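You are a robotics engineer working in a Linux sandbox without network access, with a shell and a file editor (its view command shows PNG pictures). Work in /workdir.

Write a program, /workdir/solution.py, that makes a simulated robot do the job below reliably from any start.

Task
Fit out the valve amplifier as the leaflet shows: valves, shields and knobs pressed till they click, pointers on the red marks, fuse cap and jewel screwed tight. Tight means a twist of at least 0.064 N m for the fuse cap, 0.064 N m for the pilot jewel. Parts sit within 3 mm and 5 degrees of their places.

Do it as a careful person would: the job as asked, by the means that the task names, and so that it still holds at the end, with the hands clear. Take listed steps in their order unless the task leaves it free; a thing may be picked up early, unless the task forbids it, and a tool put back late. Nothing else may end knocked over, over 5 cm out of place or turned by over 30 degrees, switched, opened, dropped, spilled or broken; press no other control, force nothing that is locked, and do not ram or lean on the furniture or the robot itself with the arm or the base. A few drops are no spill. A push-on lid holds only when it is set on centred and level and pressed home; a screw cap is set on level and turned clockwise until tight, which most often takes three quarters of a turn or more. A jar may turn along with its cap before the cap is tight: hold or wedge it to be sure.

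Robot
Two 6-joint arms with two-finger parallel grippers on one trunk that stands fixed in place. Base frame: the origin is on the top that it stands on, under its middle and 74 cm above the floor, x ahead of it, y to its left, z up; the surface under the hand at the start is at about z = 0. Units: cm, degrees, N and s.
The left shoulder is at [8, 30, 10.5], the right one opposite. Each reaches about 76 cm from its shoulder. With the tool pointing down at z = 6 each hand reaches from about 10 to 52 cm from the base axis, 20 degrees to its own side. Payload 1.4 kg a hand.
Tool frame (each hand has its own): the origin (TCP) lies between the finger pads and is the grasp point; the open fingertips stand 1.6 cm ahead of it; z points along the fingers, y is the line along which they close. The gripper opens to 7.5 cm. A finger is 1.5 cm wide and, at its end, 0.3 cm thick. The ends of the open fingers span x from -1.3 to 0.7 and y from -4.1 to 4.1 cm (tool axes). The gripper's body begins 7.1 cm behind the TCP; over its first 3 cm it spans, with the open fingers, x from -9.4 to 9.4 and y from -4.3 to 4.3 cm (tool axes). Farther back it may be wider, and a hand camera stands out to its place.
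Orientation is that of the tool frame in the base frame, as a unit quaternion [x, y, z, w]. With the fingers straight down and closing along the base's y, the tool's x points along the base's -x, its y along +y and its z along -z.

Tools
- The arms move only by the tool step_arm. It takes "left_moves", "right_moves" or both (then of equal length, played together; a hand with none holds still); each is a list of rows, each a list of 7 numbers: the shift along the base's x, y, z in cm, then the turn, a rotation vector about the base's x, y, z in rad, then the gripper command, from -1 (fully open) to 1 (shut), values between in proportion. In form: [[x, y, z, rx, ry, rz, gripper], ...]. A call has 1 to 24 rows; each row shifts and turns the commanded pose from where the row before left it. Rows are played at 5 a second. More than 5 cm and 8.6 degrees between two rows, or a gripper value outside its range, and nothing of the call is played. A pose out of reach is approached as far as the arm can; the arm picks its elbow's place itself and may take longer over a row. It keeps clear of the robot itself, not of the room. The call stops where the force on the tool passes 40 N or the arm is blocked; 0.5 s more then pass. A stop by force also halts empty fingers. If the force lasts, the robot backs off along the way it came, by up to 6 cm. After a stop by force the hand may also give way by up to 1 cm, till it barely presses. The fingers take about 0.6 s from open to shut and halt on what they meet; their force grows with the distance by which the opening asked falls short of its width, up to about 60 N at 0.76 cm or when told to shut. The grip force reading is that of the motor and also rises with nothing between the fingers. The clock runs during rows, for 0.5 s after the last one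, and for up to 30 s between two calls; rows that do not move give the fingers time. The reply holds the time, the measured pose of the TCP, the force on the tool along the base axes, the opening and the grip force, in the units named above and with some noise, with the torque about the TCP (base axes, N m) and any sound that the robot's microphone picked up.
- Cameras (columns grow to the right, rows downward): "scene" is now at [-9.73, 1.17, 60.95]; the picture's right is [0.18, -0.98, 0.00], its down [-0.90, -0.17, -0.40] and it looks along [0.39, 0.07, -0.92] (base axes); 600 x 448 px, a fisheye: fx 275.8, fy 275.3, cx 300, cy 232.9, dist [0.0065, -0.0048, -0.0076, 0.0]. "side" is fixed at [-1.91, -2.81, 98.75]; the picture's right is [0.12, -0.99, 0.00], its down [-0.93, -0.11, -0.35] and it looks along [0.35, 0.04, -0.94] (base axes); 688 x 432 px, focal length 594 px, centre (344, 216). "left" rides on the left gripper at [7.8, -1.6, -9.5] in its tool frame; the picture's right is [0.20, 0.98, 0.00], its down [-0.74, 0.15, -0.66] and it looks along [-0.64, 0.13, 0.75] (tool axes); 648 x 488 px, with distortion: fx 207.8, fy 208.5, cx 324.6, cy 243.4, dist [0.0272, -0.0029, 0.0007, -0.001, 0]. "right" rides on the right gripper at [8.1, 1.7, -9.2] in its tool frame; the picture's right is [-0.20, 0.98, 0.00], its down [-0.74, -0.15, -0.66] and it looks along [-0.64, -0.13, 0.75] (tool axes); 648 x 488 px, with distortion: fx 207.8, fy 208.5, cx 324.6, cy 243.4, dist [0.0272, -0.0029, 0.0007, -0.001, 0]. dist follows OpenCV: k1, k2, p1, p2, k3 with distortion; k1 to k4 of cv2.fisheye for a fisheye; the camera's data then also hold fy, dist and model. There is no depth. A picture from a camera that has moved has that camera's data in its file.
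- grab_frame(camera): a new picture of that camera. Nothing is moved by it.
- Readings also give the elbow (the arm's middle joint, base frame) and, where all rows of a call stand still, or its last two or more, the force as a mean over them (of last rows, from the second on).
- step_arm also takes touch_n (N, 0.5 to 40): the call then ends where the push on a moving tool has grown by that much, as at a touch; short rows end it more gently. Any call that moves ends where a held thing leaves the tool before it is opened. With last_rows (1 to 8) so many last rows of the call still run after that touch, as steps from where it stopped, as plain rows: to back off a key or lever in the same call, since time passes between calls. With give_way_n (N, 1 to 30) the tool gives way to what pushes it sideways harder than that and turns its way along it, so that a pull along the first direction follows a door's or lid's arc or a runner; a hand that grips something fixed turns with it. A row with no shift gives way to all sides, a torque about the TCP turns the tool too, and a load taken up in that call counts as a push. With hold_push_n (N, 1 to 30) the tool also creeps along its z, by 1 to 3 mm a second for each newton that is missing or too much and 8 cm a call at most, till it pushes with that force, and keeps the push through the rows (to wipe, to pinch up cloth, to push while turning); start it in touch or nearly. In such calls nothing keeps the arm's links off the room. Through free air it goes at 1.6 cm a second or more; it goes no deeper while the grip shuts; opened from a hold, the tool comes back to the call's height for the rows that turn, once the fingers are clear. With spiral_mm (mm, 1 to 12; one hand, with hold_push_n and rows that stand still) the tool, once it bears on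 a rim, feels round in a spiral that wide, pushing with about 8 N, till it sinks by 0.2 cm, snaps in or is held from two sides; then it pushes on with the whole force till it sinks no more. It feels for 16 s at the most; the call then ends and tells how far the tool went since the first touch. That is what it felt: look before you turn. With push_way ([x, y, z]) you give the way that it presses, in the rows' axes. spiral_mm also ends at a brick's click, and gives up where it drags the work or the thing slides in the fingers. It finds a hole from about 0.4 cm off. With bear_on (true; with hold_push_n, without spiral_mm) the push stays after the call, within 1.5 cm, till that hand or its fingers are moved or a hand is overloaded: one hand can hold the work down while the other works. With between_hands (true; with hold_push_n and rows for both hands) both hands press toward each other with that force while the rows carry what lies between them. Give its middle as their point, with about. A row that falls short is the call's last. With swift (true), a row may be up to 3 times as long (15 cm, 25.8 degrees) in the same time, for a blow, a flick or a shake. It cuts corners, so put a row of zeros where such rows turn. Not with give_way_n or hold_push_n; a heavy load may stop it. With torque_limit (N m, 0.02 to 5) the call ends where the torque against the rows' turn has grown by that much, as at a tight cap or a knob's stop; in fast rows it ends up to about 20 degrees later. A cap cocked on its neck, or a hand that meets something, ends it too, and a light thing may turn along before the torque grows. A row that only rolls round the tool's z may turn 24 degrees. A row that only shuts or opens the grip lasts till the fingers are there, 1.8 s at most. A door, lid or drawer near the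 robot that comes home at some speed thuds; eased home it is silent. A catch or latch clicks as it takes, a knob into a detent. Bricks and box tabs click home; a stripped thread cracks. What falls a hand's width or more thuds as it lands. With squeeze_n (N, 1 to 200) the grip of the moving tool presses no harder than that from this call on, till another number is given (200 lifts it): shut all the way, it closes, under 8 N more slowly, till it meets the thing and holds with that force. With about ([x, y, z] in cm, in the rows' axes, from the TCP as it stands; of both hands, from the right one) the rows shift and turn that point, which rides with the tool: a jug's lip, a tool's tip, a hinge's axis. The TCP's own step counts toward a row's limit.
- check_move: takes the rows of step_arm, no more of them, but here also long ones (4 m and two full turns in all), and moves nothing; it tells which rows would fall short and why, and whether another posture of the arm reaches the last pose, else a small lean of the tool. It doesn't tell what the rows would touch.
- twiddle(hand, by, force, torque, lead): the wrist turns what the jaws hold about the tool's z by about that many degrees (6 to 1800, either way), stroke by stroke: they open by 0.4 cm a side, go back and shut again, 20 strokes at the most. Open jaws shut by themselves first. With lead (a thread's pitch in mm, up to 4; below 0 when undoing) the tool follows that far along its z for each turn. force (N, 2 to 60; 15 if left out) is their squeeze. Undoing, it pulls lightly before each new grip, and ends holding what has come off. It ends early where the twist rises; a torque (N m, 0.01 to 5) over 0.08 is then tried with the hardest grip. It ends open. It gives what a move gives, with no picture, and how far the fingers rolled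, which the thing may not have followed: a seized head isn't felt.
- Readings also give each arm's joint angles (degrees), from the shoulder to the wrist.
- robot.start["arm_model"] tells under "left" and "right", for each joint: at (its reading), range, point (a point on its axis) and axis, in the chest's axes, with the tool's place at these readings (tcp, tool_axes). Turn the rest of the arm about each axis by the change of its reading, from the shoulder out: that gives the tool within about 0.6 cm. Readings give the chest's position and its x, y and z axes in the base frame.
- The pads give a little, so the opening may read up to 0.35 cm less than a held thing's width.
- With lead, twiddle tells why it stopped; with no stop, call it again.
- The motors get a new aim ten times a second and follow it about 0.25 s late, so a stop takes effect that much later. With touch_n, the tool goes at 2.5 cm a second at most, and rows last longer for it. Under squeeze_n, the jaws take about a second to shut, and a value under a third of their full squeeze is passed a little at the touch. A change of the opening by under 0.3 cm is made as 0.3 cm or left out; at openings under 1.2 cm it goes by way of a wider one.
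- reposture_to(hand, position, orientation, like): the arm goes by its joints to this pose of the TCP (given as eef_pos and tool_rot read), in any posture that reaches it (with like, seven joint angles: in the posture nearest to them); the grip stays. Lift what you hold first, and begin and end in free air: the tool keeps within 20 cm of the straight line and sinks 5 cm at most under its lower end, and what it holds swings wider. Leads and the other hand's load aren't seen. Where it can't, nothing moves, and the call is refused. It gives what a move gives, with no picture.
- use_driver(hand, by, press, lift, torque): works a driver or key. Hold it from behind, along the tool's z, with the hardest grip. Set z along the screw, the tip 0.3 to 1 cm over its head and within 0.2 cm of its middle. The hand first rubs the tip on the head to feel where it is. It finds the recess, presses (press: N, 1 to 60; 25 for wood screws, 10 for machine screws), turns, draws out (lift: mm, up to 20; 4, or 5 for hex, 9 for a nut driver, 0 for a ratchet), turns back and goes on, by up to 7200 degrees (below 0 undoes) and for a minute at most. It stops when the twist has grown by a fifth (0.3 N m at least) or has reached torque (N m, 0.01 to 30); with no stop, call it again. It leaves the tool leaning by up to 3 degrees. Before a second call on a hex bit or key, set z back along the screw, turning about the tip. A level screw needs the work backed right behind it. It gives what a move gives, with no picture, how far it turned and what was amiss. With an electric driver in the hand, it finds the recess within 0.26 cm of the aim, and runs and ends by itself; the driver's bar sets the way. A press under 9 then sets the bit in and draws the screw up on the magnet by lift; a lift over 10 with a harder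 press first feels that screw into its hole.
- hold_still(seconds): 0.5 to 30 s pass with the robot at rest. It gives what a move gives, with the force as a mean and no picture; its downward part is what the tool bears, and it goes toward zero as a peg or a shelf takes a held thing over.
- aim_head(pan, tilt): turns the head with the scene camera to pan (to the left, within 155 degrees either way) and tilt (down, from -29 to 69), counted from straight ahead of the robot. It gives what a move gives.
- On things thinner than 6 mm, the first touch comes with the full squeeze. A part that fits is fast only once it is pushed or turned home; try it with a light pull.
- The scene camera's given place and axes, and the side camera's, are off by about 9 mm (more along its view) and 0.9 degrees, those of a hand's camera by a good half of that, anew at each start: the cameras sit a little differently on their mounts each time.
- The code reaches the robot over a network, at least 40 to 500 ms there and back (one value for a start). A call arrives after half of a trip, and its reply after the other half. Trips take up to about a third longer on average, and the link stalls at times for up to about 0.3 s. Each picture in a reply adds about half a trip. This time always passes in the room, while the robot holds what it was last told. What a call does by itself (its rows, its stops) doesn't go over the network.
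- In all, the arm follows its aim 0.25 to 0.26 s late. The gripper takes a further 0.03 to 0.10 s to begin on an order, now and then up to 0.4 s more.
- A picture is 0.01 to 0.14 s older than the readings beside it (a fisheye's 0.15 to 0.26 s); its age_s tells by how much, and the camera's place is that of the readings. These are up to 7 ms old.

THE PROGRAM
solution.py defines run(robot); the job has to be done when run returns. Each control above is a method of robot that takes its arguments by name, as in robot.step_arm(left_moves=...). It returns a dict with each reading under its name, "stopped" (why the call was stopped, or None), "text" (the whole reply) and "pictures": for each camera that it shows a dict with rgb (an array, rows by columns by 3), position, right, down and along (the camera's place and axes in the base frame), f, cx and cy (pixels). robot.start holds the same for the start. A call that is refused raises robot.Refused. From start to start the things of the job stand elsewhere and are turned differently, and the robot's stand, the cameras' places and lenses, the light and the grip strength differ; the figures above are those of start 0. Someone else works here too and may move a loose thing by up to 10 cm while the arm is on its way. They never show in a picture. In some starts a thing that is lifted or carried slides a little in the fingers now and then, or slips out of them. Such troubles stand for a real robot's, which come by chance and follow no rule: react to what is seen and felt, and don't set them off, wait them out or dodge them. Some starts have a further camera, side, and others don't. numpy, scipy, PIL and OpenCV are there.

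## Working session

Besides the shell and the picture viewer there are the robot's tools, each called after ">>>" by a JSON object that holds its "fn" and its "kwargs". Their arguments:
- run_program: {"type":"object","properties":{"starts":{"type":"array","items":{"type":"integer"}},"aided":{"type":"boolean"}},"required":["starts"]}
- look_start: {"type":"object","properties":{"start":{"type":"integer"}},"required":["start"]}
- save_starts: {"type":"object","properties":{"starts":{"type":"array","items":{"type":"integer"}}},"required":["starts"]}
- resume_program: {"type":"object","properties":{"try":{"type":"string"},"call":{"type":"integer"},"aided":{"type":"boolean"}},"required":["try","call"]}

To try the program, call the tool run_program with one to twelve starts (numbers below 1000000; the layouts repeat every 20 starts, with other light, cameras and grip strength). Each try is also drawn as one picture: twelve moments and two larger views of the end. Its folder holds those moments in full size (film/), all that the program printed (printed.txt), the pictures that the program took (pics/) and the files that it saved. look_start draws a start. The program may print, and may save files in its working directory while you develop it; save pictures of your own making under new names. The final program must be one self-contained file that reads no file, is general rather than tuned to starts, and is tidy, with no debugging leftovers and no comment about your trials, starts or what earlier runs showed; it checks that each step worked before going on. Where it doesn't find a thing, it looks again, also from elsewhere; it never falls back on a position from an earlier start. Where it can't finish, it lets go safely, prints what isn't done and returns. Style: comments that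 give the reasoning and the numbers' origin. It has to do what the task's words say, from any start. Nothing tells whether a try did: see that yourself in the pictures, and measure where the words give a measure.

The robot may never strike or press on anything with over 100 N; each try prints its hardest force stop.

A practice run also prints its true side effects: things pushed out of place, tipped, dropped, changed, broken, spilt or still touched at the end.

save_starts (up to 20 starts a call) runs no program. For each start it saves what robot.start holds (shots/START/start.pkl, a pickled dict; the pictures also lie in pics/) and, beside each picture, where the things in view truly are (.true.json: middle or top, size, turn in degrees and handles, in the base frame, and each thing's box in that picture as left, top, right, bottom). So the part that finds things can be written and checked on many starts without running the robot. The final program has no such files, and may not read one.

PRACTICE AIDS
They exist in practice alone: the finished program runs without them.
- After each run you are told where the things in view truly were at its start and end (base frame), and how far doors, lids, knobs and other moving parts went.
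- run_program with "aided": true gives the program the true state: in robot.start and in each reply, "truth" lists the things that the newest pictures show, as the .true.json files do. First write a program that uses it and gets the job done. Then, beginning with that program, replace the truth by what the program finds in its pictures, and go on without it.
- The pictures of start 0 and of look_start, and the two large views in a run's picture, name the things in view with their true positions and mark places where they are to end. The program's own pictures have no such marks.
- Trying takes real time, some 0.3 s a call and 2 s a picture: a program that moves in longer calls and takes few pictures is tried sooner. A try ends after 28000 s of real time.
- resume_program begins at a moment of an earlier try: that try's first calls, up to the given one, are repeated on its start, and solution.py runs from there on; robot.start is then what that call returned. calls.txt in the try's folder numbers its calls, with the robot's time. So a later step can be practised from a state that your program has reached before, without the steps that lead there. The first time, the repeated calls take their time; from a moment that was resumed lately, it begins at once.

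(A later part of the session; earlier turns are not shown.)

```bash
cd /workdir; sed -n 1,300p dev/p5_job.py
```

```text
# ---------------------------------------------------------------------------------------------
# The job
# ---------------------------------------------------------------------------------------------

FUSE_HOLDER, PILOT = (-2.2, 12.2), (-2.2, -12.2)
OCTALS, NOVALS, SHAFTS = ([(x, y) for y in ROWS_Y] for x in (4.8, -0.4, -5.3))
# The leaflet's steps in their order. The red marks lie toward +x from the shafts.
STEPS = ([(RECTIFIER, OCTALS[0])] + [(POWER, seat) for seat in OCTALS[1:]]
         + [(kind, seat) for kind in (PREAMP, SHIELD) for seat in NOVALS]
         + [(FUSE, FUSE_HOLDER), (CAP, FUSE_HOLDER), (JEWEL, PILOT)] + [(KNOB, seat) for seat in SHAFTS])
SCREWED = (CAP, JEWEL)
THREAD = 0.2  # how far these two sink while they are screwed in
# Radius and height of what stands on the bare panel.
FITTINGS = {FUSE_HOLDER: (1.05, 1.7), PILOT: (1.05, 1.4), **dict.fromkeys(OCTALS, (1.8, 1.2)),
            **dict.fromkeys(NOVALS, (1.25, 0.8)), **dict.fromkeys(SHAFTS, (0.5, 1.35))}
# How a part may have moved between the pads: forward, up its axis, and swung about them (rad).
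SLIPS = np.array(list(itertools.product(np.arange(-9, 10) / 10, np.arange(-22, 9) / 10,
                                        np.radians(np.arange(-15, 16, 3)))))
# The edge score that a slip has to win by: a grasp is good to about 2 mm and 2 degrees, but a real
# slide may be of any length.
SLIP_TOLL = np.minimum(SLIPS ** 2 @ [0.3, 0.3, 10], 0.1 + 0.3 * np.abs(SLIPS[:, 2]))


def seat_under(place):
    return next((seat for seat in FITTINGS if np.linalg.norm(place[:2] - seat) < 1), None)


class Job:
    def __init__(self, robot):
        self.robot, start = robot, robot.start
        arms, seats = {}, {}
        for side in ("left", "right"):
            tool = pose(start[side + "_eef_pos"], Rotation.from_quat(start[side + "_tool_rot"]).as_matrix())
            arms[side], seats[side] = Arm(start, side), inverse(tool) @ View(start["pictures"][side]).given
        self.calibration, self.obstacles = Calibration(arms, seats), Obstacles()
        self.obstacles.posts = {seat: (*seat, *size) for seat, size in FITTINGS.items()}
        self.hands = [Hand(robot, side, self.calibration, self.obstacles) for side in arms]
        self.hands[0].other, self.hands[1].other = self.hands[::-1]
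        self.steps = list(STEPS)  # those that are left
        self.loose = []  # the parts that have been found and aren't fitted yet
        self.doubted = []  # finds that a close look didn't bear out
        self.spots = []  # where parts stood on the bare mat: known to be level ground

    # ----- getting to know the bench -----

    def find_chassis(self):
        """Roughly, by the head camera: anywhere that both arms can work on it."""
        grid = level_grid((18, 46), (-18, 18), PANEL_HEIGHT, 2)
        frames = np.vstack([upright(grid, degrees) for degrees in range(-15, 16, 3)])
        for pan, tilt in ((0, 60), (15, 50), (-15, 50)):
            self.robot.aim_head(pan=pan, tilt=tilt)
            view = View(self.robot.grab_frame(camera="scene")["pictures"]["scene"])
            agreed = CHASSIS.evidence(view, frames, below(-np.inf), 1.5)[0]
            if agreed.max() > 0.65 * CHASSIS.size:  # the leaflet and the table's edges reach about 0.55
                found = frames[agreed.argmax()]
                return self.calibration.set_chassis(*found[:2, 3], heading_of(found), 2.0)
        raise Failed("the amplifier isn't in sight")

    def calibrate(self, hand):
        """Looks at the panel from postures like those of the work."""
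        views = []
        for place, tilt, heading in (([-2, 9, 9.5], 15, 0), ([-2, 4, 8], 10, -60), ([-2, 4, 8], 10, 35),
                                     ([-5, 2, 7], 28, -25), ([-1, 2, 6], 15, -20)):
            lift = 0 if any(view.marks for view in views) else 9.5 - place[2]
            with contextlib.suppress(Failed):  # three of the five will do
                hand.travel(hand.aimed(np.add(place, UP * lift), tilt, heading))
                views.append(hand.look())
        if sum(view.marks > 10 for view in views) < 3:
            raise Failed(f"the {hand.side} camera can't read the panel")
        self.calibration.learn_fingertips(hand.side, views)

    def survey(self, hand, missing=None):
        """Finds the loose parts on this hand's side of the chassis anew. For a missing kind it
        looks from other places too, and as far off the mat as a part can have been moved."""
        for part in [part for part in self.loose if part.frame[1, 3] * hand.sign > 16]:
            self.forget(part)
        self.obstacles.posts[hand.side] = (0, 30 * hand.sign, 13, 4.6)  # for whatever stands there
        stands = [([-2, 19, 8], 28, 25), ([-3, 27, 8], 15, 0), ([0, 34, 8], 22, -25)]
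        if missing:
            stands += [([5, 25, 9], 20, 20), ([-5, 36, 9], 10, 30)]
        hand.opening, views = WIDE_OPEN, []
        for stand in stands:
            hand.travel(hand.aimed(*stand))
            views.append(hand.look())
        del self.obstacles.posts[hand.side]
        areas = [(kind, (-11, 14), 39, kind.ground) for kind in {kind for kind, _ in self.steps} - {missing}]
        if missing:  # a shield is tall enough to fall over when it is moved
            kinds = [missing] + [FALLEN] * (missing is SHIELD)
            areas += [(kind, (-17, 17), 45, z) for kind in kinds for z in (kind.ground, TABLE_Z)]
        finds = []
        for kind, ahead, aside, z in areas:
            grid = level_grid(ahead, sorted([17 * hand.sign, aside * hand.sign]), z, 4)
            finds += find_parts(views, kind, grid, self.hiding(kind, grid[0, 0], list(self.obstacles.posts)))
        self.adopt(finds)

    def adopt(self, finds):
        """Keeps the best finds, one for each place and no more of a kind than are still needed.

        Wrong finds score up to about 0.45. The small fuse also fits pieces of the bigger parts,
        so these choose first.
        """
        for find in sorted(finds, key=lambda find: (find.kind is FUSE, -find.score)):
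            def near(part, reach):
                return np.linalg.norm(part.frame[:2, 3] - find.frame[:2, 3]) < reach

            if (find.score > 0.42 and not any(part.kind is find.kind and near(part, 1) for part in self.doubted)
                    and not any(near(part, part.kind.radius + find.kind.radius + 0.3) for part in self.loose)):
                self.stand(find, find.frame)
                same = [part for part in self.loose if part.serves_as(find.kind)]
                if len(same) > sum(find.serves_as(kind) for kind, _ in self.steps):
                    self.forget(min(same, key=lambda part: part.score))

    def stand(self, part, frame):
        """Notes that a loose part stands there."""
        part.frame = frame
        if part not in self.loose:
            self.loose.append(part)
        radius = 1.9 if part.kind is KNOB else part.kind.radius  # out to the pointer's tip
        self.obstacles.posts[part] = (*frame[:2, 3], radius, frame[2, 3] + part.kind.length)

    def forget(self, part):
        self.loose.remove(part)
        return self.obstacles.posts.pop(part)

    def prepare(self):
        for hand in self.hands:  # straight up first: the fingers may begin between the valves
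            stations = [hand.lifted(hand.joints, height, 0) for height in (2, 5)]
            hand.move(hand.path_through([hand.joints] + [joints for joints in stations if joints is not None]))
            self.obstacles.posts[hand.side] = (0, 30 * hand.sign, 18, 4.6)  # until the survey
        self.find_chassis()
        for hand in self.hands:
            self.calibrate(hand)
            self.survey(hand)

    # ----- choosing postures -----

    def jaw_gap(self, hand, kind, tools, ground, skip):
        """The gap round the open jaws at these poses; the fingertips may come near the ground."""
        points = hand_points(kind.opening())
        least = np.where(points[:, 2] > -0.5, max(ground, RACK_Z if kind.racked else MAT_Z) + 1.2, -np.inf)
        points = np.array([carry(tool, points) for tool in tools])
        points[..., 2] = np.maximum(points[..., 2], least)
        return hand.gap(points.reshape(-1, 3), skip)

    def best_heading(self, hand, kind, held, foot, heights, skip, headings=None):
        """A merit and the heading at which the hand best brings a part's foot to these heights.

        A centimetre of gap round the open jaws counts as much as 30 degrees of room in the joints.
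        """
        outward, options = hand.outward(foot), []
        jaws = inverse(held)[:3, 1]
        twist = np.degrees(np.arctan2(-jaws[0], jaws[1]))  # the hand's heading on the part
        for heading in outward - twist + np.arange(-90, 91, 10) if headings is None else headings:
            tools = [standing(foot, z, heading) @ inverse(held) for z in heights]
            gap = self.jaw_gap(hand, kind, tools, min(heights), skip)
            if gap > 0.3:
                options.append((min(gap, 1.2) - abs(wrap(heading + twist - outward)) / 150, heading, tools))
        best = (-np.inf, None)
        for merit, heading, tools in sorted(options, key=lambda option: -option[0]):
            if merit + 0.5 <= best[0]:
                break
            room = min(hand.arm.room(hand.joints_for(tool)) for tool in tools)
            if room > 3 and merit + min(room, 15) / 30 > best[0]:
                best = (merit + min(room, 15) / 30, heading)
        return best

    def heading_to_set(self, hand, kind, held, seat):
        heights = (kind.home, kind.rim + 2.2)
        return self.best_heading(hand, kind, held, [*seat, 0], heights, [seat], [0] if kind is KNOB else None)

    def spot_to_park(self, hand, part, kind, held):
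        """A merit, and a pose to set the part down at from where a fresh grip can take it."""
        after, best = kind.becomes, (-np.inf, None)
        fresh = inverse(after.grip(-15 if after is FALLEN else 25))
        for spot in [np.array([-6.5, y, 0]) for y in (-12.5, -9.5, 9.5, 12.5)] + self.spots:
            if kind.racked or self.obstacles.gap(spot + after.hull() + UP * 2, [part]) < 1.5:
                continue
            heights, turns = spot[2] + np.array([0, 2]), hand.outward(spot) + np.arange(-90, 91, 15)
            for headings in turns[:, None] if after.twists else [None]:  # both grips go by its heading
                again = self.best_heading(hand, after, fresh, spot, heights, [part], headings)[0]
                if again > best[0]:
                    merit, heading = self.best_heading(hand, kind, held, spot, heights, [part], headings)
                    if min(merit, again) > best[0]:
                        best = (min(merit, again), standing(spot, spot[2], heading))
        return best

    def plan(self, part, seat):
        """How best to take a part (hand, kind of grip, tilt, twist and the part's heading) so as to
        fit it, else so as to park it where it is easier to get at, else None."""
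        kind, foot, best = part.kind, part.frame[:3, 3], (-np.inf, None)
        hands = [hand for hand in self.hands if foot[1] * hand.sign > -16]
        headings = [heading_of(part.frame)] if kind.twists else None
        ways = [(False, kind, range(0, 50, 5))] * (kind is not FALLEN) + [(True, kind, range(-30, 55, 5))]
        ways += [(True, way, range(-20, 35, 10)) for way in (SKIRT, BY_SIDE, BY_ENDS) if way.becomes is kind]
        post = self.obstacles.posts.pop(part)
        for parking, way, tilts in ways:
            for hand, tilt, twist in itertools.product(hands, sorted(tilts, key=abs), way.twists or [0]):
                held, toll = inverse(way.grip(tilt, twist)), abs(tilt) / 80  # a steep grip is the surer one
                merit, heading = self.best_heading(hand, way, held, foot, foot[2] + np.array([0, 3]),
                                                   [seat_under(foot)], headings)
                if merit - toll > best[0]:
                    onward = (self.spot_to_park(hand, part, way, held @ way.foot()) if parking
                              else self.heading_to_set(hand, way, held, seat))
                    if min(merit, onward[0]) - toll > best[0]:
                        best = (min(merit, onward[0]) - toll, (hand, way, tilt, twist, heading))
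            if best[1]:
                break
        self.obstacles.posts[part] = post
        return best[1]

    def screwing_arc(self, hand, kind, seat):
        """The least tilt that leaves the hand a stroke of 60 degrees, and the stroke's headings."""
        headings = hand.outward([*seat, 0]) + np.arange(75, -76, -7.5)  # clockwise
        for tilt in (10, 15, 20, 25, 30, 35):
            tools = [standing(seat, kind.home, heading) @ kind.grip(tilt) for heading in headings]
            free = [self.jaw_gap(hand, kind, [tool], 0, [seat]) > 0.8 and hand.arm.room(hand.joints_for(tool)) > 4
                    for tool in tools]
            arcs = [headings[first:first + 9] for first in range(len(headings) - 8) if all(free[first:first + 9])]
            if arcs:
                return tilt, arcs[len(arcs) // 2]
        raise Failed(f"there is no room to turn the {kind.name}")

    # ----- seeing a part from close by -----

    def hiding(self, kind, place, skip=()):
        """Tells which points of a part at this place are hidden by its socket or rack, by other
        things or by the fingers."""
        seat, floor = seat_under(place), RACK_Z if kind.racked else -np.inf
        if seat and kind.radius < FITTINGS[seat][0]:
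            floor = FITTINGS[seat][1]

        def hide(points, view):
            eye = view.frame[:3, 3]
            hidden = (points[..., 2] < floor) | self.obstacles.hide(points, eye, [seat, *skip])
            for tool, width in view.fingers:
                hidden |= behind_fingers(points, eye, tool, width)
            return hidden
        return hide

    def sight(self, views, part, reach, depths=(0,)):
        """The pose of a standing part within `reach` cm of where it should be, and its score."""
        kind, (x, y, z) = part.kind, part.frame[:3, 3]
        hide = self.hiding(kind, part.frame[:3, 3], [part])
        grid = np.array([level_grid((x - reach, x + reach), (y - reach, y + reach), z + depth, 10) for depth in depths])
        turns = heading_of(part.frame) + (np.arange(-18, 19, 6) if kind.twists else np.zeros(1))
        frames = np.vstack([upright(grid, degrees) for degrees in turns])
        found = frames[kind.at_rest.score(views, frames, hide, 1.0).argmax()]
        cover = np.diag([0.4, 0.4, 0.15, 0.01, 0.01, 0.1 if kind.twists else 0.001]) ** 2
        found = kind.at_rest.fit(views, found, found, cover, hide)
        return standing(found[:2, 3], found[2, 3], heading_of(found)), kind.at_rest.score(views, found[None], hide)[0]

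    def has_left(self, view, part):
        """Whether a part that the view should show plainly isn't at its place."""
        x, y, z = part.frame[:3, 3]
        frames = upright(level_grid((x - 0.7, x + 0.7), (y - 0.7, y + 0.7), z, 7), heading_of(part.frame))
        hide = self.hiding(part.kind, part.frame[:3, 3], [part])
        agreed, shown = part.kind.at_rest.evidence(view, frames, hide, 1.0)
        return shown.min() > 0.3 * part.kind.at_rest.size and (agreed / shown).max() < 0.23

    def watch(self, holder, tools, seat, tried):
        """Brings the other hand's camera to where it sees the held part best from the side, away
        from the places `tried`, and gives that place.

        Its own fingers point 40 degrees past the part, so that they hide neither it nor the print.
        """
        watcher, frame = holder.other, tools[0] @ holder.held
        target, shape = frame[:3, 3], holder.part.kind.shape
        own_way = unit((target - (tools[0] @ self.calibration.seat(holder.side))[:3, 3]) * [1, 1, 0])
        options = []
        for bearing, distance, height in itertools.product(range(20, 111, 15), (19, 23, 27), (11, 14, 17)):
            way = yaw(-watcher.sign * bearing)[:, 0]
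            eye = target * [1, 1, 0] - way * distance + UP * height
            points = carry(frame, shape.edges(carry(inverse(frame), [eye]))[0][0])
            hidden = self.obstacles.hide(points, eye, [seat]) | behind_fingers(points, eye, tools[0], holder.width)
            merit = 1 - hidden.mean() + 0.5 * abs(np.cross(way, own_way)[2]) - np.hypot(distance, height) / 50
            merit -= sum(np.exp(-np.linalg.norm(eye - other) / 6) for other in tried)
            axes = pointing(30, -watcher.sign * (bearing - 40))
            options.append((merit, eye, pose(eye - axes @ self.calibration.seat(watcher.side)[:3, 3], axes)))
        watcher.opening = 1.5
        holder_joints = [holder.joints] + [holder.need_joints(tool) for tool in tools]
        for _, eye, goal in sorted(options, key=lambda option: -option[0]):
            if watcher.gap(carry(goal, hand_points(1.5))) > 2:
                joints = watcher.joints_for(goal)
                if watcher.arm.room(joints) > 3 and min(watcher.apart(joints, others) for others in holder_joints) > 3:
                    path = watcher.way_to(joints, ())
                    if path:
                        watcher.move(path)
                        return eye
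        raise Failed(f"the {watcher.side} hand finds no place to watch from")

    def measure(self, hand, seat):
        """Where the held part truly is, by both cameras; corrects the pose that the hand holds it in.

        The pads fix it across the jaws; along them it may have slid or swung. Edges behind it can
        feign that in one pair of pictures, so the scores add up from look to look.
        """
        kind, views = hand.part.kind, [hand.other.look(), hand.look()]
        tool, hide = hand.true(), self.hiding(kind, np.array(seat))
        start, pads, across = tool @ hand.grasped, carry(tool, [0, 0, kind.ahead]), tool[:3, 1]
        slopes = np.array([[*start[:3, 0], 0, 0, 0], [*start[:3, 2], 0, 0, 0],
```

```bash
cd /workdir; sed -n 300,600p dev/p5_job.py; cat dev/dbg.py
```

```text
        slopes = np.array([[*start[:3, 0], 0, 0, 0], [*start[:3, 2], 0, 0, 0],
                           [*np.cross(across, start[:3, 3] - pads), *across]])
        frames = np.array([nudged(start, step) for step in SLIPS @ slopes])
        agreed, shown = sum(kind.shape.evidence(view, frames, hide, 0.8) for view in views)
        hand.belief = 0.7 * hand.belief + (agreed - 0.15 * shown) / (2 * kind.shape.size) - SLIP_TOLL
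        found = frames[hand.belief.argmax()]
        cover = slopes.T @ np.diag([0.12, 0.12, 0.025]) ** 2 @ slopes + np.diag([0.12] * 3 + [0.012] * 3) ** 2
        found = kind.shape.fit(views, found, found, cover, hide)
        hand.held = inverse(tool) @ found
        return found[:3, 3]

    # ----- handling -----

    def take(self, kind, seat):
        """Picks up a part of this kind; gives the hand that holds it."""
        for attempt in range(5):
            # The inner ones first: they are in the way of the others.
            for part in sorted(self.search_for(kind), key=lambda part: abs(part.frame[1, 3])):
                if plan := self.plan(part, seat):
                    if self.grasp(part, *plan, wary=attempt == 0):
                        return plan[0]
                    break
            else:  # what bars the way may not be there, nor may the part
                self.doubted += [part] * (attempt > 0)
                self.survey(self.hands[int(part.frame[1, 3] < 0)])
        raise Failed(f"the {kind.name} couldn't be picked up")

    def search_for(self, kind):
        """The loose parts of a kind; while none is known, the hands look for them by turns."""
        for hand in self.hands * 2 + [None]:
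            if parts := [part for part in self.loose if part.serves_as(kind)]:
                return parts
            if hand:
                self.survey(hand, kind)
        self.doubted.clear()
        raise Failed(f"no {kind.name} is in sight")

    def grasp(self, part, hand, kind, tilt, twist, heading, wary):
        """Looks at the part from just above it, takes it and lifts it; False if it wasn't taken.

        Someone may have moved it, or (which a `wary` hand checks) a neighbour into the hand's way.
        """
        over = kind.length - kind.tips
        part.frame = standing(part.frame[:2, 3], part.frame[2, 3], heading)

        def tool(rise=0):
            return hand.leaned(raised(part.frame, rise) @ kind.grip(tilt, twist))

        def as_known(reach):
            view = hand.look()
            found, score = self.sight([view], part, reach)
            if score < 0.32:
                self.doubted.append(part)
                self.forget(part)
                return False
            self.stand(part, found)
            return not (wary and any(self.has_left(view, other) for other in self.loose if other is not part
                                     and np.linalg.norm(other.frame[:2, 3] - found[:2, 3]) < 16))

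        hand.opening = kind.opening()
        hand.travel(tool(over + 2.2))
        if known := as_known(1.5):
            hand.settle(tool(over + 0.6), 0.12)
            known = as_known(0.4)
        if known:
            hand.slide(tool())
            hand.grip(0, kind.squeeze)
        if not known or abs(hand.width - kind.width) > 0.35:
            hand.grip(kind.opening())
            hand.slide(tool(over + 2.2))
            self.survey(hand)
            return False
        hand.part, part.kind = part, kind
        hand.held = inverse(hand.true()) @ part.frame @ kind.foot()
        hand.held[1, 3] = 0  # the jaws have centred it
        hand.grasped = hand.held
        self.forget(part)
        x, y, z = part.frame[:3, 3]
        if z < RACK_Z and kind.racked:
            self.obstacles.posts[x, y] = (x, y, 3, RACK_Z)  # its piece of the rack
        elif z < RACK_Z and kind.shape is not FALLEN.shape:
            self.spots.append(part.frame[:3, 3])
        hand.slide(tool(kind.rim + 1.5 if seat_under(part.frame[:3, 3]) else 3))
        return True

    def let_go(self, hand, frame):
        """Opens the jaws and lifts them off the part, which then counts as standing at `frame`."""
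        part, tool = hand.part, hand.true()
        hand.part = hand.held = None
        hand.grip(part.kind.opening())
        part.kind = part.kind.becomes
        self.stand(part, frame)
        hand.slide(hand.leaned(raised(tool, part.kind.length - part.kind.tips + 1.4)))

    def set_down(self, hand, spot):
        hand.travel(raised(spot, 3.5) @ inverse(hand.held))
        hand.settle(raised(spot, 2 if hand.part.kind.racked else 0.8) @ inverse(hand.held), 0.15)
        hand.slide(raised(spot, -0.5) @ inverse(hand.held), 0.3)  # deep enough for the heights' errors
        self.let_go(hand, spot)

    def set_on(self, hand, seat, heading):
        """Lowers the held part into its seat as far as it goes without a push."""
        kind = hand.part.kind

        def tool(z):
            return standing(seat, z, heading) @ inverse(hand.held)

        def miss():
            hand.look()
            foot = (hand.true() @ hand.held)[:3, 3]
            return np.linalg.norm(foot[:2] - seat), foot[2] - kind.entered

        hand.travel(tool(kind.rim + 2.2))
        eyes = []
        for _ in range(3):
            hand.belief = 0  # a touch on the seat may have moved the part
            eyes.append(self.watch(hand, [tool(kind.rim + 1.2), tool(kind.entered)], seat, eyes))
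            hand.settle(tool(kind.rim + 1.2), 0.15, tries=2)
            self.measure(hand, seat)
            for _ in range(4):
                hand.settle(tool(kind.rim + 0.3), 0.06)
                if np.linalg.norm(self.measure(hand, seat)[:2] - seat) < 0.1:
                    break
            hand.slide(tool(kind.entered - 0.8), 0.4)
            aside, above = miss()
            if aside < 0.3 and 0 < above < 1.3:  # the threads and the shafts have under a millimetre of play
                hand.feel_in()
                aside, above = miss()
            if aside < 0.25 and above < 0:
                return
            hand.slide(tool(kind.rim + 1.2))
        raise Failed(f"the {kind.name} doesn't go into its seat")

    def press_home(self, hand, seat, heading):
        """Pushes harder step by step until the click; push fits take up to 45 N."""
        kind = hand.part.kind

        def tool(z=None):
            z = (hand.true() @ hand.held)[2, 3] if z is None else z
            return standing(seat, z, heading) @ inverse(hand.held)

        for newtons in range(8, 48, 3):
            if hand.clicks or not hand.press(tool(), [newtons - 1.5, newtons]):
                break
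        if not hand.stopped:
            hand.press(tool(), np.linspace(newtons - 3, 0, 4)[1:])
        if not hand.clicks:
            hand.slide(tool(kind.rim + 1.2))
            raise Failed(f"the {kind.name} doesn't click")

    def tighten(self, kind, seat):
        """Screws the part in about its own axis, in strokes of 60 degrees.

        A stroke ends where the torque has grown by 0.1 N m; the pads, squeezing with 20 N, slip at
        about twice that. Two such strokes running show that the part is tight. Fingertips that
        catch the base end a stroke as well, so short of the thread's two turns it takes four, each
        with a higher grip.
        """
        hand = self.hands[seat[1] < 0]
        hand.other.step_back()
        tilt, headings = self.screwing_arc(hand, kind, seat)
        over, height = kind.length - kind.tips, kind.home + THREAD

        def tool(heading, rise):
            return standing(seat, height + rise, heading) @ kind.grip(tilt)

        hand.opening = kind.opening()
        hand.travel(tool(headings[-1], over + 2))
        hand.look()
        hand.settle(tool(headings[-1], over + 0.6), 0.1)
        hand.look()
        hand.slide(tool(headings[-1], 0.4))  # the hand sinks about that much once its joints turn back
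        strokes = stops = 0
        tight = False
        for _ in range(24):
            early = strokes < 10
            stroke = [hand.need_joints(tool(heading, 0.1 * stops * early)) for heading in headings]
            hand.arrive(stroke[::-1] + stroke[:1], 0.12, 3)
            hand.grip(0, kind.squeeze + 3 * max(strokes - 14, 0))  # if it turns on and on, the pads slip
            gripped = abs(hand.width - kind.width) < 0.35
            free = gripped and hand.play_joints(stroke[1:], torque_limit=0.1)
            hand.grip(kind.opening())
            strokes, stops = (strokes + 1, 0) if free else (strokes, stops + 1)
            tight = gripped and stops >= (4 if early else 2)
            if tight or not gripped:
                break
        hand.slide(hand.leaned(raised(hand.true(), over + 1.5)))
        if not tight:
            raise Failed(f"the {kind.name} doesn't screw tight")

    # ----- one step of the leaflet -----

    def fetch(self, kind, seat):
        """The hand that holds a part for this seat, and its heading there."""
        for _ in range(4):
            hand = next((hand for hand in self.hands if hand.part), None) or self.take(kind, seat)
            heading = self.heading_to_set(hand, kind, hand.held, seat)[1]
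            if heading is not None and hand.part.kind is kind:
                return hand, heading
            spot = self.spot_to_park(hand, hand.part, hand.part.kind, hand.held)[1]
            self.set_down(hand, hand.part.frame if spot is None else spot)
        raise Failed(f"the {kind.name} can't be brought to its seat")

    def fit(self, kind, seat):
        """One go at a step. A part that isn't right stays a loose one, to be taken off again."""
        hand, heading = self.fetch(kind, seat)
        part, pushed = hand.part, kind not in (FUSE, *SCREWED)
        hand.clicks = 0
        self.set_on(hand, seat, heading)
        if pushed:
            self.press_home(hand, seat, heading)
        self.let_go(hand, standing(seat, kind.home + THREAD * (kind in SCREWED), 0))
        found, score = self.sight([hand.other.look(), hand.look()], part, 0.3, (0, 0.3, 0.6))
        if kind is KNOB and abs(heading_of(found)) > 3.5:  # 5 degrees, less the cameras' error
            self.stand(part, found)
            raise Failed("the pointer isn't on its red mark")
        if not pushed and score < 0.15:
            self.forget(part)
            raise Failed(f"the {kind.name} hasn't stayed in its seat")
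        self.obstacles.posts[seat] = self.forget(part)

    def recover(self):
        """Brings the hands up into free air after a mishap."""
        for hand in self.hands:
            if hand.has_lost_part():
                hand.part = hand.held = None
                hand.grip(1.5)
            with contextlib.suppress(Failed):
                low = hand.true()[2, 3] < 6
                higher = hand.lifted(hand.joints, 3, 0) if low else None
                if higher is not None:
                    hand.move(hand.path_through([hand.joints, higher]))

    def insist(self, action, *arguments):
        for goes_left in (3, 2, 1, 0):
            try:
                return action(*arguments)
            except Failed as trouble:
                print(f"Setback: {trouble}.")
                if not goes_left:
                    raise
                self.recover()

    def work(self):
        self.insist(self.prepare)
        while self.steps:
            kind, seat = self.steps[0]
            self.insist(self.fit, kind, seat)
            if kind in SCREWED:
                self.insist(self.tighten, kind, seat)
            del self.steps[0]

    def withdraw(self):
        """Puts back what a hand still holds and takes both hands away from the amplifier."""
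        self.recover()
        for hand in sorted(self.hands, key=lambda hand: hand.part is None):
            with contextlib.suppress(Failed):
                if hand.part:
                    self.set_down(hand, hand.part.frame)
                hand.step_back()


def run(robot):
    job = Job(robot)
    try:
        job.work()
    except Failed as trouble:
        print(f"Giving up: {trouble}.")
    job.withdraw()
    print("Not done: " + ", ".join(kind.name for kind, _ in job.steps) if job.steps else "All parts are fitted.")


import pickle, traceback, time
np.set_printoptions(precision=2,suppress=True,linewidth=200)
OUT=open('out.txt','w');LOG=[]
KINDS={'rectifier valve':RECTIFIER,'power valve':POWER,'preamp valve':PREAMP,'valve shield':SHIELD,'mains fuse':FUSE,'fuse cap':CAP,'pilot jewel':JEWEL,'pointer knob':KNOB}
NOM={'rectifier valve':[(2,24.5)],'power valve':[(8.5,24.5),(8.5,31)],'preamp valve':[(9,-23.5-5*k) for k in range(3)],'valve shield':[(1.5,-21.5-6.2*k) for k in range(3)]}
class D: clock=0;truth=None;T=None;n=0;job=None;reply=None;views=[];flex=False
def P(*a): __builtins__['print']('%5.0f'%D.clock,*a,file=OUT,flush=True) if isinstance(__builtins__,dict) else __builtins__.print('%5.0f'%D.clock,*a,file=OUT,flush=True)
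def print(*a):
    import builtins;P('PRINT',*a);builtins.print(*a)
def true_chassis(truth):
    t=truth[0];c=np.array(t['centre'][:2]);a=t['yaw']+90;num=den=0
    for t in truth[1:]:
        if t['name'] not in NOM: continue
        p=(np.array(t['centre'][:2])-c)@yaw(a)[:2,:2];n=min(map(np.array,NOM[t['name']]),key=lambda n:np.linalg.norm(n-p))
        num+=n[0]*p[1]-n[1]*p[0];den+=n@n
    return pose([*c,PANEL_HEIGHT],yaw(a+np.degrees(num/(den or 1))))
def things(truth):
    out=[]
    for t in (truth or []) if D.T is not None else []:
        if t['name'] in KINDS:
            k=KINDS[t['name']];p=carry(inverse(D.T),t['centre'])-UP*k.length/2;a=wrap(t['yaw']+90-heading_of(D.T))
            if k is KNOB: p=p-yaw(a)[:,0]*.2
            out.append((k,p,a,t['tilt']))
    return out
def nearest(kind,p):
    c=[t for t in things(D.truth) if t[0] is kind.becomes.becomes]
    return min(c,key=lambda t:np.linalg.norm(t[1]-p)) if c else None
class Spy:
    def __init__(s,r): s.r=r;s.start=r.start;s.Refused=r.Refused
    def __getattr__(s,n):
        def f(**k):
            D.n+=1
            try: r=getattr(s.r,n)(**k)
            except s.Refused as e: P('   ! refused',D.n,n,e);raise
            D.clock=r.get('clock',D.clock)
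            if n=='grab_frame': D.truth=r.get('truth');D.pic=k['camera']
            else:
                D.reply=r;LOG.append(dict(what='call',n=D.n,name=n,clock=D.clock,**{x:r.get(x) for sd in('left','right') for x in(sd+'_eef_pos',sd+'_contact_force',sd+'_moment',sd+'_gripper_width')}))
            x=[l[:150] for l in r['text'].splitlines() if not l.startswith(('left_','right_','clock','chest','head','left joints','right joints','stops so far'))]
            if x and (n!='grab_frame' or 'heard' in r['text']): P('   !',D.n,n,x)
            return r
        return f
def wrapm(cls,name):
    def deco(f):
        old=getattr(cls,name);setattr(cls,name,lambda self,*a,**k:f(old,self,*a,**k))
    return deco
@wrapm(Hand,'look')
def _(old,self):
    v=old(self);v.n=D.n;v.side=self.side;D.views=D.views[-4:]+[v]
    LOG.append(dict(what='view',n=D.n,side=self.side,given=v.given,frame=v.frame,marks=v.marks,fingers=v.fingers,truth=[(k.name,p,a,t) for k,p,a,t in things(D.truth)],posts=D.job.obstacles.table(()),clock=D.clock))
    return v
@wrapm(Hand,'arrive')
def _(old,self,path,*a,**k):
    n=D.n;old(self,path,*a,**k);P('    settle x%d'%(D.n-n),step_between(self.arm.forward(path[-1]),self.read)[:3],'lead',self.lead)
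@wrapm(Hand,'press')
def _(old,h,goal,forces):
    r=old(h,goal,forces);P('    press %.0f'%forces[-1],(h.true()@h.held)[:3,3],np.array(D.reply[h.side+'_contact_force']),h.width,h.clicks)
    if D.flex and r and round(forces[-1]) in(14,20,26,32):
        c=h.calibration;saved=c.state.copy(),c.cover.copy(),dict(c.last_seen);before=h.true();rest=np.arange(51)[c.FIRST[h.side]:][c.REST]
        c.cover[rest,rest]+=np.r_[[.7]*3,[.05]*3]**2;v=h.look();after=h.true();c.state,c.cover,c.last_seen=saved
        tip=(h.arm.forward(h.joints)@h.held)[:3,3];t=nearest(h.part.kind,(after@h.held)[:3,3])
        P('    flex',v.marks,step_between(before,after)*[1,1,1,57.3,57.3,57.3],t and t[1:])
        LOG.append(dict(what='flex',kind=h.part.kind.name,side=h.side,marks=v.marks,before=before,after=after,held=h.held,N=forces[-1],force=D.reply[h.side+'_contact_force'],Jtip=h.arm.jacobian(h.joints,tip),Jtool=h.arm.jacobian(h.joints,h.read[:3,3]),chassis=c.chassis(),clicks=h.clicks,sag=c.state[c.FIRST[h.side]:][c.SAG],truth=t and t[1:]))
    return r
def report(tag,job,views,kind,found,expected,score):
    t=nearest(kind,found[:3,3])
    P('  ',tag,D.n,'marks',[v.marks for v in views],'score',score,'at',found[:3,3],'moved',found[:3,3]-expected[:3,3],'tilt %.1f'%np.degrees(np.arccos(min(found[2,2],1))),'yaw %.1f'%heading_of(found),
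      *(('| err',found[:3,3]-t[1],'tilt',t[3],'yaw %.1f'%t[2]) if t else ()))
    LOG.append(dict(what=tag,views=[v.n for v in views],kind=kind.name,found=found,expected=expected,score=score,truth=t and t[1:],hands=[(h.side,h.true(),h.held,h.width) for h in job.hands]))
@wrapm(Job,'sight')
def _(old,self,views,part,*a):
    f,s=old(self,views,part,*a);report('sight' if len(views)==1 else 'check',self,views,part.kind,f,part.frame,round(float(s),2));return f,s
@wrapm(Job,'measure')
def _(old,self,hand,seat):
    held=hand.held;r=old(self,hand,seat);k=hand.part.kind;f=hand.true()@hand.held;hide=self.hiding(k,np.array(seat))
    report('measure',self,D.views[-2:],k,f,hand.true()@held,np.r_[[k.shape.score([v],f[None],hide)[0] for v in D.views[-2:]],SLIPS[hand.belief.argmax()]*[1,1,57.3]]);return r
@wrapm(Job,'grasp')
def _(old,self,part,hand,kind,tilt,twist,heading,wary):
    P(' grasp',hand.side,tilt,round(heading),'SPARE %d'%twist if kind.becomes is not kind else '',part.frame[:3,3]);r=old(self,part,hand,kind,tilt,twist,heading,wary);P(' grasped',r,D.n,hand.width)
    if r: LOG.append(dict(what='grasped',kind=part.kind.name,n=D.n,truth=None,hands=[(h.side,h.true(),h.held,h.width) for h in self.hands]))
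    return r
@wrapm(Job,'has_left')
def _(old,self,view,part):
    r=old(self,view,part)
    if r: t=nearest(part.kind,part.frame[:3,3]);P('  has left',view.n,part.kind.name,part.frame[:3,3],t and t[1])
    return r
@wrapm(Job,'adopt')
def _(old,self,finds):
    old(self,finds);seen={};D.views=D.views[-(5 if any(f.frame[2,3]<-6 for f in finds) else 3):]
    for l in LOG[-19:]:
        if l['what']=='view' and l['n'] in [v.n for v in D.views]:
            for t in l['truth']: seen[t[0],tuple(t[1].round())]=t
    LOG.append(dict(what='survey',views=[v.n for v in D.views],truth=list(seen.values()),finds=[(f.kind.name,f.frame,f.score,f in self.loose) for f in finds]))
    P('survey',D.n,[v.marks for v in D.views],'; '.join('%s%s %s %.2f'%('' if f in self.loose else '~',('FALLEN%d'%heading_of(f.frame) if f.kind is FALLEN else f.kind.name.replace('valve','').strip()),f.frame[:2,3].round(1),f.score) for f in sorted(finds,key=lambda f:-f.score) if f in self.loose or f.score>.42))
@wrapm(Job,'fit')
def _(old,self,kind,seat):
    P('==',kind.name,seat,'call',D.n,'cpu %.0f'%time.process_time());return old(self,kind,seat)
@wrapm(Job,'tighten')
def _(old,self,kind,seat):
    P('== tighten',D.n);n=len(LOG)
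    try: old(self,kind,seat)
    finally:
        h=self.hands[seat[1]<0];P('   mz',np.array([l[h.side+'_moment'][2] for l in LOG[n:] if l['what']=='call' and abs(l[h.side+'_gripper_width']-2)<.3][1::2]))
        if D.T is not None: h.look();t=nearest(kind,np.array([*seat,0]));P('   after',t and t[1:])
@wrapm(Job,'set_down')
def _(old,self,hand,spot):
    P(' set_down',D.n,spot[:3,3],round(heading_of(spot)));old(self,hand,spot)
@wrapm(Job,'recover')
def _(old,self):
    P(' recover',D.n,[(h.true()[:3,3],h.width) for h in self.hands])
    if D.T is not None:
        for cam in('left','right','scene'):
            self.robot.grab_frame(camera=cam);P('   truth',cam,[(k.name,p,round(a),t) for k,p,a,t in things(D.truth) if t>3 or k is self.steps[0][0]] if self.steps else '')
    old(self)
@wrapm(Job,'__init__')
def _(old,self,robot):
    if 'truth' in robot.start: D.T=true_chassis(robot.start['truth'])
    old(self,Spy(robot));D.job=self
_run=run
def run(robot):
    try: _run(robot)
    except Exception: P(traceback.format_exc());raise
    finally: P('END',D.n,'cpu %.0f'%time.process_time());pickle.dump(LOG,open('log.pkl','wb'))
```

```bash
cd /workdir; ls runs | tail -20; cat tmp/lg.sh; cat dev/x4.py; grep -E "PRINT|END|SPARE|set_down|^ *[0-9]+ ==|grasped" runs/017_start8/out.txt | cut -c1-170
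```

```text
014_start24
014_start25
014_start26
014_start27
014_start28
014_start29
014_start30
014_start31
016_start0
016_start14
016_start17
016_start3
016_start5
016_start9
017_start0
017_start14
017_start17
017_start25
017_start3
017_start8
#!/bin/bash
# compact log from the 2nd shield on
awk -v pat="$2" 'index($0,pat){f=1} f' /workdir/runs/$1/out.txt | grep -E "==|survey|grasp|set_down|PRINT|sight|has left|left the tool" | sed -E 's/pointer knob \[[^]]*\] [0-9.]+;? ?//g; s/ +/ /g; s/moved \[[^]]*\] tilt 0.0//' | cut -c1-${4:-230} | head -${3:-40}

def topple(job, part, way):
    hand=job.hands[1];p=part.frame[:3,3];d=yaw(way)[:,0];hand.opening=0.6
    def tool(s,z): return hand.leaned(pose(p+d*s+UP*z,pointing(15,0)))
    hand.travel(tool(-2.9,10));hand.look();hand.slide(tool(-2.9,6.5));hand.slide(tool(1.2,6.5),.5);hand.slide(tool(1.2,10))
def work(self):
    self.insist(self.prepare)
    rng=np.random.default_rng(int(abs(self.robot.start['right_eef_pos'][2])*1000+self.robot.start['left_eef_pos'][0]*100))
    for part in sorted([p for p in self.loose if p.kind is SHIELD],key=lambda p:p.frame[1,3])[1:]:
        with contextlib.suppress(Failed): topple(self,part,rng.uniform(0,360))
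    self.steps=self.steps[3:9]+self.steps[12:]
    for seat in OCTALS: self.obstacles.posts[seat]=(*seat,1.65,9.3)
    while self.steps:
        kind, seat = self.steps[0]
        self.insist(self.fit, kind, seat)
        del self.steps[0]
Job.work=work
   87 == preamp valve (-0.4, 5.8) call 46 cpu 14
  104  grasped False 56 7.5
  120  grasped True 64 2.0
  154 == preamp valve (-0.4, 0.0) call 85 cpu 23
  172  grasped True 93 2.0
  203 == preamp valve (-0.4, -5.8) call 114 cpu 28
  220  grasped True 122 1.98
  255 == valve shield (-0.4, 5.8) call 146 cpu 33
  273  grasped True 154 2.88
  322 == valve shield (-0.4, 0.0) call 183 cpu 40
  395  grasp right 0 156 SPARE 180 [ -1.44 -23.41  -5.4 ]
  439  grasped True 213 2.88
  439  set_down 213 [  1.52 -33.83  -5.39] 73
  454  grasp right 0 73 SPARE 180 [  1.52 -33.83  -5.39]
  468  grasped True 226 2.88
  468  set_down 226 [  1.52 -33.83  -5.39] 58
  477  grasp right -10 58 SPARE 180 [  1.52 -33.83  -5.39]
  494  grasped True 239 2.88
  494  set_down 239 [  1.52 -33.83  -5.39] 43
  506  grasp right 0 43 SPARE -90 [  1.52 -33.83  -5.39]
  522  grasped True 252 5.8
  522  set_down 252 [  1.52 -33.83  -5.39] 58
  532 PRINT Setback: the valve shield can't be brought to its seat.
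  534 == valve shield (-0.4, 0.0) call 261 cpu 280
  534  grasp right -15 58 SPARE 0 [  1.52 -33.83  -5.39]
  552  grasped True 269 2.88
  552  set_down 269 [-6.5  9.5  0. ] 56
  592  grasped True 285 2.92
  638 == valve shield (-0.4, -5.8) call 313 cpu 294
  726  grasped False 342 7.45
 1219 PRINT Setback: no valve shield is in sight.
 1219 == valve shield (-0.4, -5.8) call 457 cpu 1418
 1752 PRINT Setback: no valve shield is in sight.
 1752 == valve shield (-0.4, -5.8) call 578 cpu 2345
 2286  grasped False 699 7.45
 2356  grasped False 719 7.45
 2356 PRINT Setback: the valve shield couldn't be picked up.
 2356 == valve shield (-0.4, -5.8) call 722 cpu 3181
 2528 PRINT Setback: no valve shield is in sight.
 2528 PRINT Giving up: no valve shield is in sight.
 2563 PRINT Not done: valve shield, pointer knob, pointer knob, pointer knob
 2563 END 767 cpu 3507
```

```bash
cd /workdir; grep -E "PRINT|END|SPARE|set_down|^ *[0-9]+ ==|grasped|survey" runs/017_start25/out.txt | cut -c1-260
```

```text
   31 survey 20 [7, 17, 22] fuse cap [-5.7 30. ] 0.82; pilot jewel [-5.6 23.5] 0.72; rectifier [ 2.1 24.5] 0.72; power [ 8.6 31. ] 0.61; power [ 8.7 24.5] 0.58; fuse [ 2.  30.9] 0.56; ~power [ 1.9 24.4] 0.46; ~rectifier [ 8.6 30.9] 0.43
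   63 survey 36 [0, 8, 0] pointer knob [ -5.8 -33.7] 0.78; pointer knob [ -5.9 -21.3] 0.77; preamp [  8.9 -28.7] 0.71; preamp [  8.9 -33.7] 0.68; shield [  1.4 -33.9] 0.67; preamp [  9.  -23.6] 0.65; pointer knob [ -5.9 -27.5] 0.65; shield [  1.3 -27.9] 0.64; 
   86 == preamp valve (-0.4, 5.8) call 46 cpu 14
  101 survey 56 [0, 5, 0] pointer knob [ -5.7 -21.2] 0.74; pointer knob [ -5.7 -33.8] 0.74; preamp [  9.  -28.5] 0.72; preamp [  9.2 -33.6] 0.71; shield [  1.5 -34. ] 0.67; pointer knob [ -5.8 -27.4] 0.66; preamp [  9.2 -23.6] 0.64; ~preamp [  1.  -33.5] 0.44
  101  grasped False 56 7.51
  117  grasped True 64 2.0
  149 == preamp valve (-0.4, 0.0) call 85 cpu 23
  168  grasped True 94 1.97
  196 == preamp valve (-0.4, -5.8) call 114 cpu 28
  216  grasped True 124 1.97
  245 == valve shield (-0.4, 5.8) call 145 cpu 32
  260  grasped True 153 2.87
  301 == valve shield (-0.4, 0.0) call 175 cpu 37
  324 survey 187 [5, 14, 17, 0, 0] shield [ 2.6 24.5] 0.43
  370 survey 197 [5, 14, 16] 
  370  grasped False 197 7.51
  391 survey 207 [5, 14, 16, 0, 0] ~shield [ 2.6 24.6] 0.42; FALLEN-100 [10.2 18.4] 0.42
  432 survey 213 [5, 14, 15] 
  454 survey 223 [5, 14, 16, 0, 0] 
  500 survey 233 [0, 5, 0, 0, 0] pointer knob [ -5.8 -21.2] 0.72; pointer knob [ -5.9 -27.4] 0.69; pointer knob [ -5.7 -33.8] 0.68; ~FALLEN-156 [ -2.4 -30. ] 0.64; FALLEN72 [  5.3 -20. ] 0.61; ~FALLEN75 [  6.1 -19.8] 0.49; FALLEN-156 [ -2. -30.] 0.46; ~FALLEN9
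  541 survey 239 [0, 6, 0] pointer knob [ -5.7 -21.2] 0.75; pointer knob [ -5.7 -33.8] 0.73; pointer knob [ -5.9 -27.4] 0.68; ~pointer knob [  4.4 -21.2] 0.51
  562 survey 249 [5, 14, 16, 0, 0] ~FALLEN-100 [10.1 18.5] 0.43; FALLEN180 [-8.  23.6] 0.42
  602 survey 255 [5, 14, 17] 
  624 survey 265 [5, 13, 16, 0, 0] ~FALLEN-100 [10.1 18.5] 0.42; ~FALLEN180 [-8.  23.7] 0.42; ~shield [ 2.7 24.6] 0.42
  673 survey 276 [0, 5, 0, 0, 0] pointer knob [ -5.8 -21.3] 0.74; pointer knob [ -5.9 -27.4] 0.71; pointer knob [ -5.7 -33.8] 0.69; ~FALLEN-156 [ -2.4 -30. ] 0.64; FALLEN72 [  5.3 -20. ] 0.62; ~FALLEN-104 [  6.2 -19.8] 0.48; ~FALLEN-156 [ -2.1 -30. ] 0.46; FAL
  713 survey 282 [0, 5, 0] pointer knob [ -5.7 -33.7] 0.75; pointer knob [ -5.7 -21.2] 0.74; pointer knob [ -5.8 -27.4] 0.67; ~pointer knob [  4.4 -21.2] 0.51
  713 PRINT Setback: the valve shield couldn't be picked up.
  713 == valve shield (-0.4, 0.0) call 285 cpu 815
  734 survey 295 [5, 12, 16, 0, 0] ~FALLEN88 [10.1 18.5] 0.42
  783 survey 306 [0, 5, 0, 0, 0] pointer knob [ -5.8 -21.3] 0.73; pointer knob [ -5.6 -33.8] 0.70; pointer knob [ -5.8 -27.5] 0.68; ~FALLEN-156 [ -2.4 -29.8] 0.65; FALLEN72 [  5.3 -20. ] 0.61; ~FALLEN75 [  6.2 -19.9] 0.47; ~FALLEN-156 [ -2.  -30.1] 0.45; ~FALL
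  823 survey 312 [0, 5, 0] pointer knob [ -5.6 -33.8] 0.75; pointer knob [ -5.7 -21.2] 0.75; pointer knob [ -5.8 -27.5] 0.67; ~pointer knob [  4.4 -21.3] 0.50
  844 survey 322 [5, 14, 16, 0, 0] ~FALLEN-100 [10.1 18.5] 0.42; ~FALLEN180 [-8.  23.6] 0.42
  893 survey 333 [0, 5, 0, 0, 0] pointer knob [ -5.7 -21.2] 0.74; pointer knob [ -5.7 -33.8] 0.72; pointer knob [ -5.8 -27.5] 0.72; ~FALLEN-156 [ -2.3 -30. ] 0.63; FALLEN72 [  5.3 -20. ] 0.63; ~FALLEN75 [  6.2 -19.8] 0.44; ~FALLEN-156 [ -1.9 -29.9] 0.44; ~FALL
  933 survey 339 [0, 5, 0] pointer knob [ -5.7 -21.2] 0.75; pointer knob [ -5.6 -33.8] 0.74; pointer knob [ -5.8 -27.5] 0.69; ~pointer knob [  4.4 -21.2] 0.49
  954 survey 349 [5, 12, 16, 0, 0] ~FALLEN-100 [10.1 18.4] 0.42
 1003 survey 360 [0, 5, 0, 0, 0] pointer knob [ -5.8 -21.3] 0.73; pointer knob [ -5.8 -27.5] 0.71; pointer knob [ -5.6 -33.8] 0.70; ~FALLEN-156 [ -2.3 -30. ] 0.64; ~FALLEN72 [  5.3 -20. ] 0.64; ~FALLEN75 [  6.2 -19.9] 0.48; ~FALLEN-152 [ -1.8 -30. ] 0.45; ~FAL
 1051 survey 370 [5, 12, 16, 0, 0] ~shield [ 2.6 24.5] 0.42
 1097 survey 380 [0, 5, 0, 0, 0] pointer knob [ -5.7 -21.2] 0.73; pointer knob [ -5.6 -33.8] 0.71; pointer knob [ -5.8 -27.5] 0.67; ~FALLEN-156 [ -2.3 -30. ] 0.63; ~FALLEN72 [  5.3 -20. ] 0.62; ~FALLEN75 [  6.2 -19.9] 0.46; ~FALLEN-156 [ -1.9 -29.9] 0.46; ~FAL
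 1097 PRINT Setback: no valve shield is in sight.
 1097 == valve shield (-0.4, 0.0) call 383 cpu 1596
 1145 survey 393 [5, 14, 16, 0, 0] 
 1192 survey 403 [0, 5, 0, 0, 0] pointer knob [ -5.8 -21.3] 0.73; pointer knob [ -5.8 -27.5] 0.72; pointer knob [ -5.6 -33.8] 0.69; ~FALLEN-156 [ -2.3 -30. ] 0.64; FALLEN72 [  5.4 -20. ] 0.61; ~FALLEN75 [  6.2 -19.9] 0.47; FALLEN-156 [ -1.8 -30.1] 0.46; ~FALLE
 1232 survey 409 [0, 5, 0] pointer knob [ -5.6 -33.7] 0.77; pointer knob [ -5.7 -21.2] 0.75; pointer knob [ -5.8 -27.5] 0.67
 1253 survey 419 [5, 12, 15, 0, 0] 
 1303 survey 430 [0, 5, 0, 0, 0] pointer knob [ -5.7 -21.2] 0.75; pointer knob [ -5.6 -33.8] 0.69; pointer knob [ -5.8 -27.5] 0.68; ~FALLEN-156 [ -2.3 -30. ] 0.65; FALLEN72 [  5.4 -20. ] 0.64; FALLEN-156 [ -1.9 -30. ] 0.47; ~FALLEN75 [  6.2 -19.9] 0.46; ~point
 1343 survey 436 [0, 5, 0] pointer knob [ -5.6 -33.7] 0.76; pointer knob [ -5.7 -21.2] 0.71; pointer knob [ -5.8 -27.5] 0.67; ~pointer knob [  4.4 -21.3] 0.51
 1364 survey 446 [5, 14, 17, 0, 0] FALLEN-100 [10.  18.5] 0.43
 1406 survey 452 [5, 12, 16] 
 1426 survey 462 [5, 12, 16, 0, 0] ~FALLEN-100 [10.  18.4] 0.43
 1476 survey 473 [0, 5, 0, 0, 0] pointer knob [ -5.8 -21.2] 0.74; pointer knob [ -5.7 -33.8] 0.70; pointer knob [ -5.8 -27.5] 0.65; ~FALLEN-156 [ -2.3 -30. ] 0.63; FALLEN72 [  5.3 -20. ] 0.62; ~FALLEN-156 [ -1.9 -29.9] 0.45; ~FALLEN75 [  6.2 -19.8] 0.45; FALLE
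 1516 survey 479 [0, 5, 0] pointer knob [ -5.6 -33.8] 0.77; pointer knob [ -5.7 -21.2] 0.75; pointer knob [ -5.7 -27.5] 0.66; ~pointer knob [  4.4 -21.3] 0.51
 1536 survey 489 [5, 12, 16, 0, 0] ~FALLEN-100 [10.1 18.5] 0.43
 1584 survey 499 [0, 5, 0, 0, 0] pointer knob [ -5.7 -21.2] 0.74; pointer knob [ -5.6 -33.8] 0.69; pointer knob [ -5.8 -27.5] 0.65; ~FALLEN-156 [ -2.3 -30. ] 0.64; FALLEN72 [  5.3 -20. ] 0.62; ~FALLEN72 [  6.3 -19.8] 0.46; ~FALLEN-156 [ -1.9 -30. ] 0.46; ~FALL
 1624 survey 505 [0, 5, 0] pointer knob [ -5.7 -21.2] 0.76; pointer knob [ -5.6 -33.7] 0.74; pointer knob [ -5.8 -27.5] 0.69; ~pointer knob [  4.4 -21.2] 0.49
 1624 PRINT Setback: the valve shield couldn't be picked up.
 1624 == valve shield (-0.4, 0.0) call 508 cpu 2449
 1644 survey 518 [5, 12, 16, 0, 0] 
 1693 survey 528 [0, 5, 0, 0, 0] pointer knob [ -5.8 -21.3] 0.74; pointer knob [ -5.7 -33.8] 0.69; pointer knob [ -5.8 -27.5] 0.69; ~FALLEN-156 [ -2.3 -30. ] 0.65; ~FALLEN72 [  5.3 -20. ] 0.60; ~FALLEN-156 [ -1.9 -30.1] 0.48; ~FALLEN75 [  6.2 -19.8] 0.45; ~FAL
 1741 survey 538 [5, 12, 16, 0, 0] ~FALLEN-100 [10.  18.5] 0.44
 1788 survey 548 [0, 5, 0, 0, 0] pointer knob [ -5.7 -21.2] 0.73; pointer knob [ -5.8 -27.5] 0.72; pointer knob [ -5.7 -33.8] 0.72; ~FALLEN-156 [ -2.3 -30. ] 0.63; ~FALLEN72 [  5.3 -20. ] 0.63; ~FALLEN-156 [ -1.9 -29.9] 0.47; FALLEN72 [  6.3 -19.8] 0.45; ~FALL
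 1830 survey 554 [0, 5, 0] pointer knob [ -5.6 -33.8] 0.76; pointer knob [ -5.8 -21.3] 0.75; pointer knob [ -5.8 -27.5] 0.68
 1850 survey 564 [5, 12, 15, 0, 0] 
 1900 survey 575 [0, 5, 0, 0, 0] pointer knob [ -5.7 -21.2] 0.73; pointer knob [ -5.7 -33.8] 0.69; pointer knob [ -5.8 -27.4] 0.67; ~FALLEN-156 [ -2.3 -30. ] 0.63; ~FALLEN72 [  5.4 -20. ] 0.61; ~FALLEN75 [  6.2 -19.8] 0.47; ~FALLEN-156 [ -1.8 -29.9] 0.45; ~FAL
 1947 survey 585 [5, 12, 15, 0, 0] 
 1995 survey 595 [0, 5, 0, 0, 0] pointer knob [ -5.7 -21.2] 0.74; pointer knob [ -5.7 -33.7] 0.68; pointer knob [ -5.8 -27.4] 0.68; ~FALLEN-156 [ -2.4 -29.9] 0.63; ~FALLEN72 [  5.4 -20. ] 0.61; ~FALLEN75 [  6.2 -19.8] 0.45; ~FALLEN-156 [ -2.1 -29.9] 0.45; ~FAL
 1995 PRINT Setback: no valve shield is in sight.
 1995 PRINT Giving up: no valve shield is in sight.
 2030 PRINT Not done: valve shield, valve shield, pointer knob, pointer knob, pointer knob
 2030 END 600 cpu 3102
```

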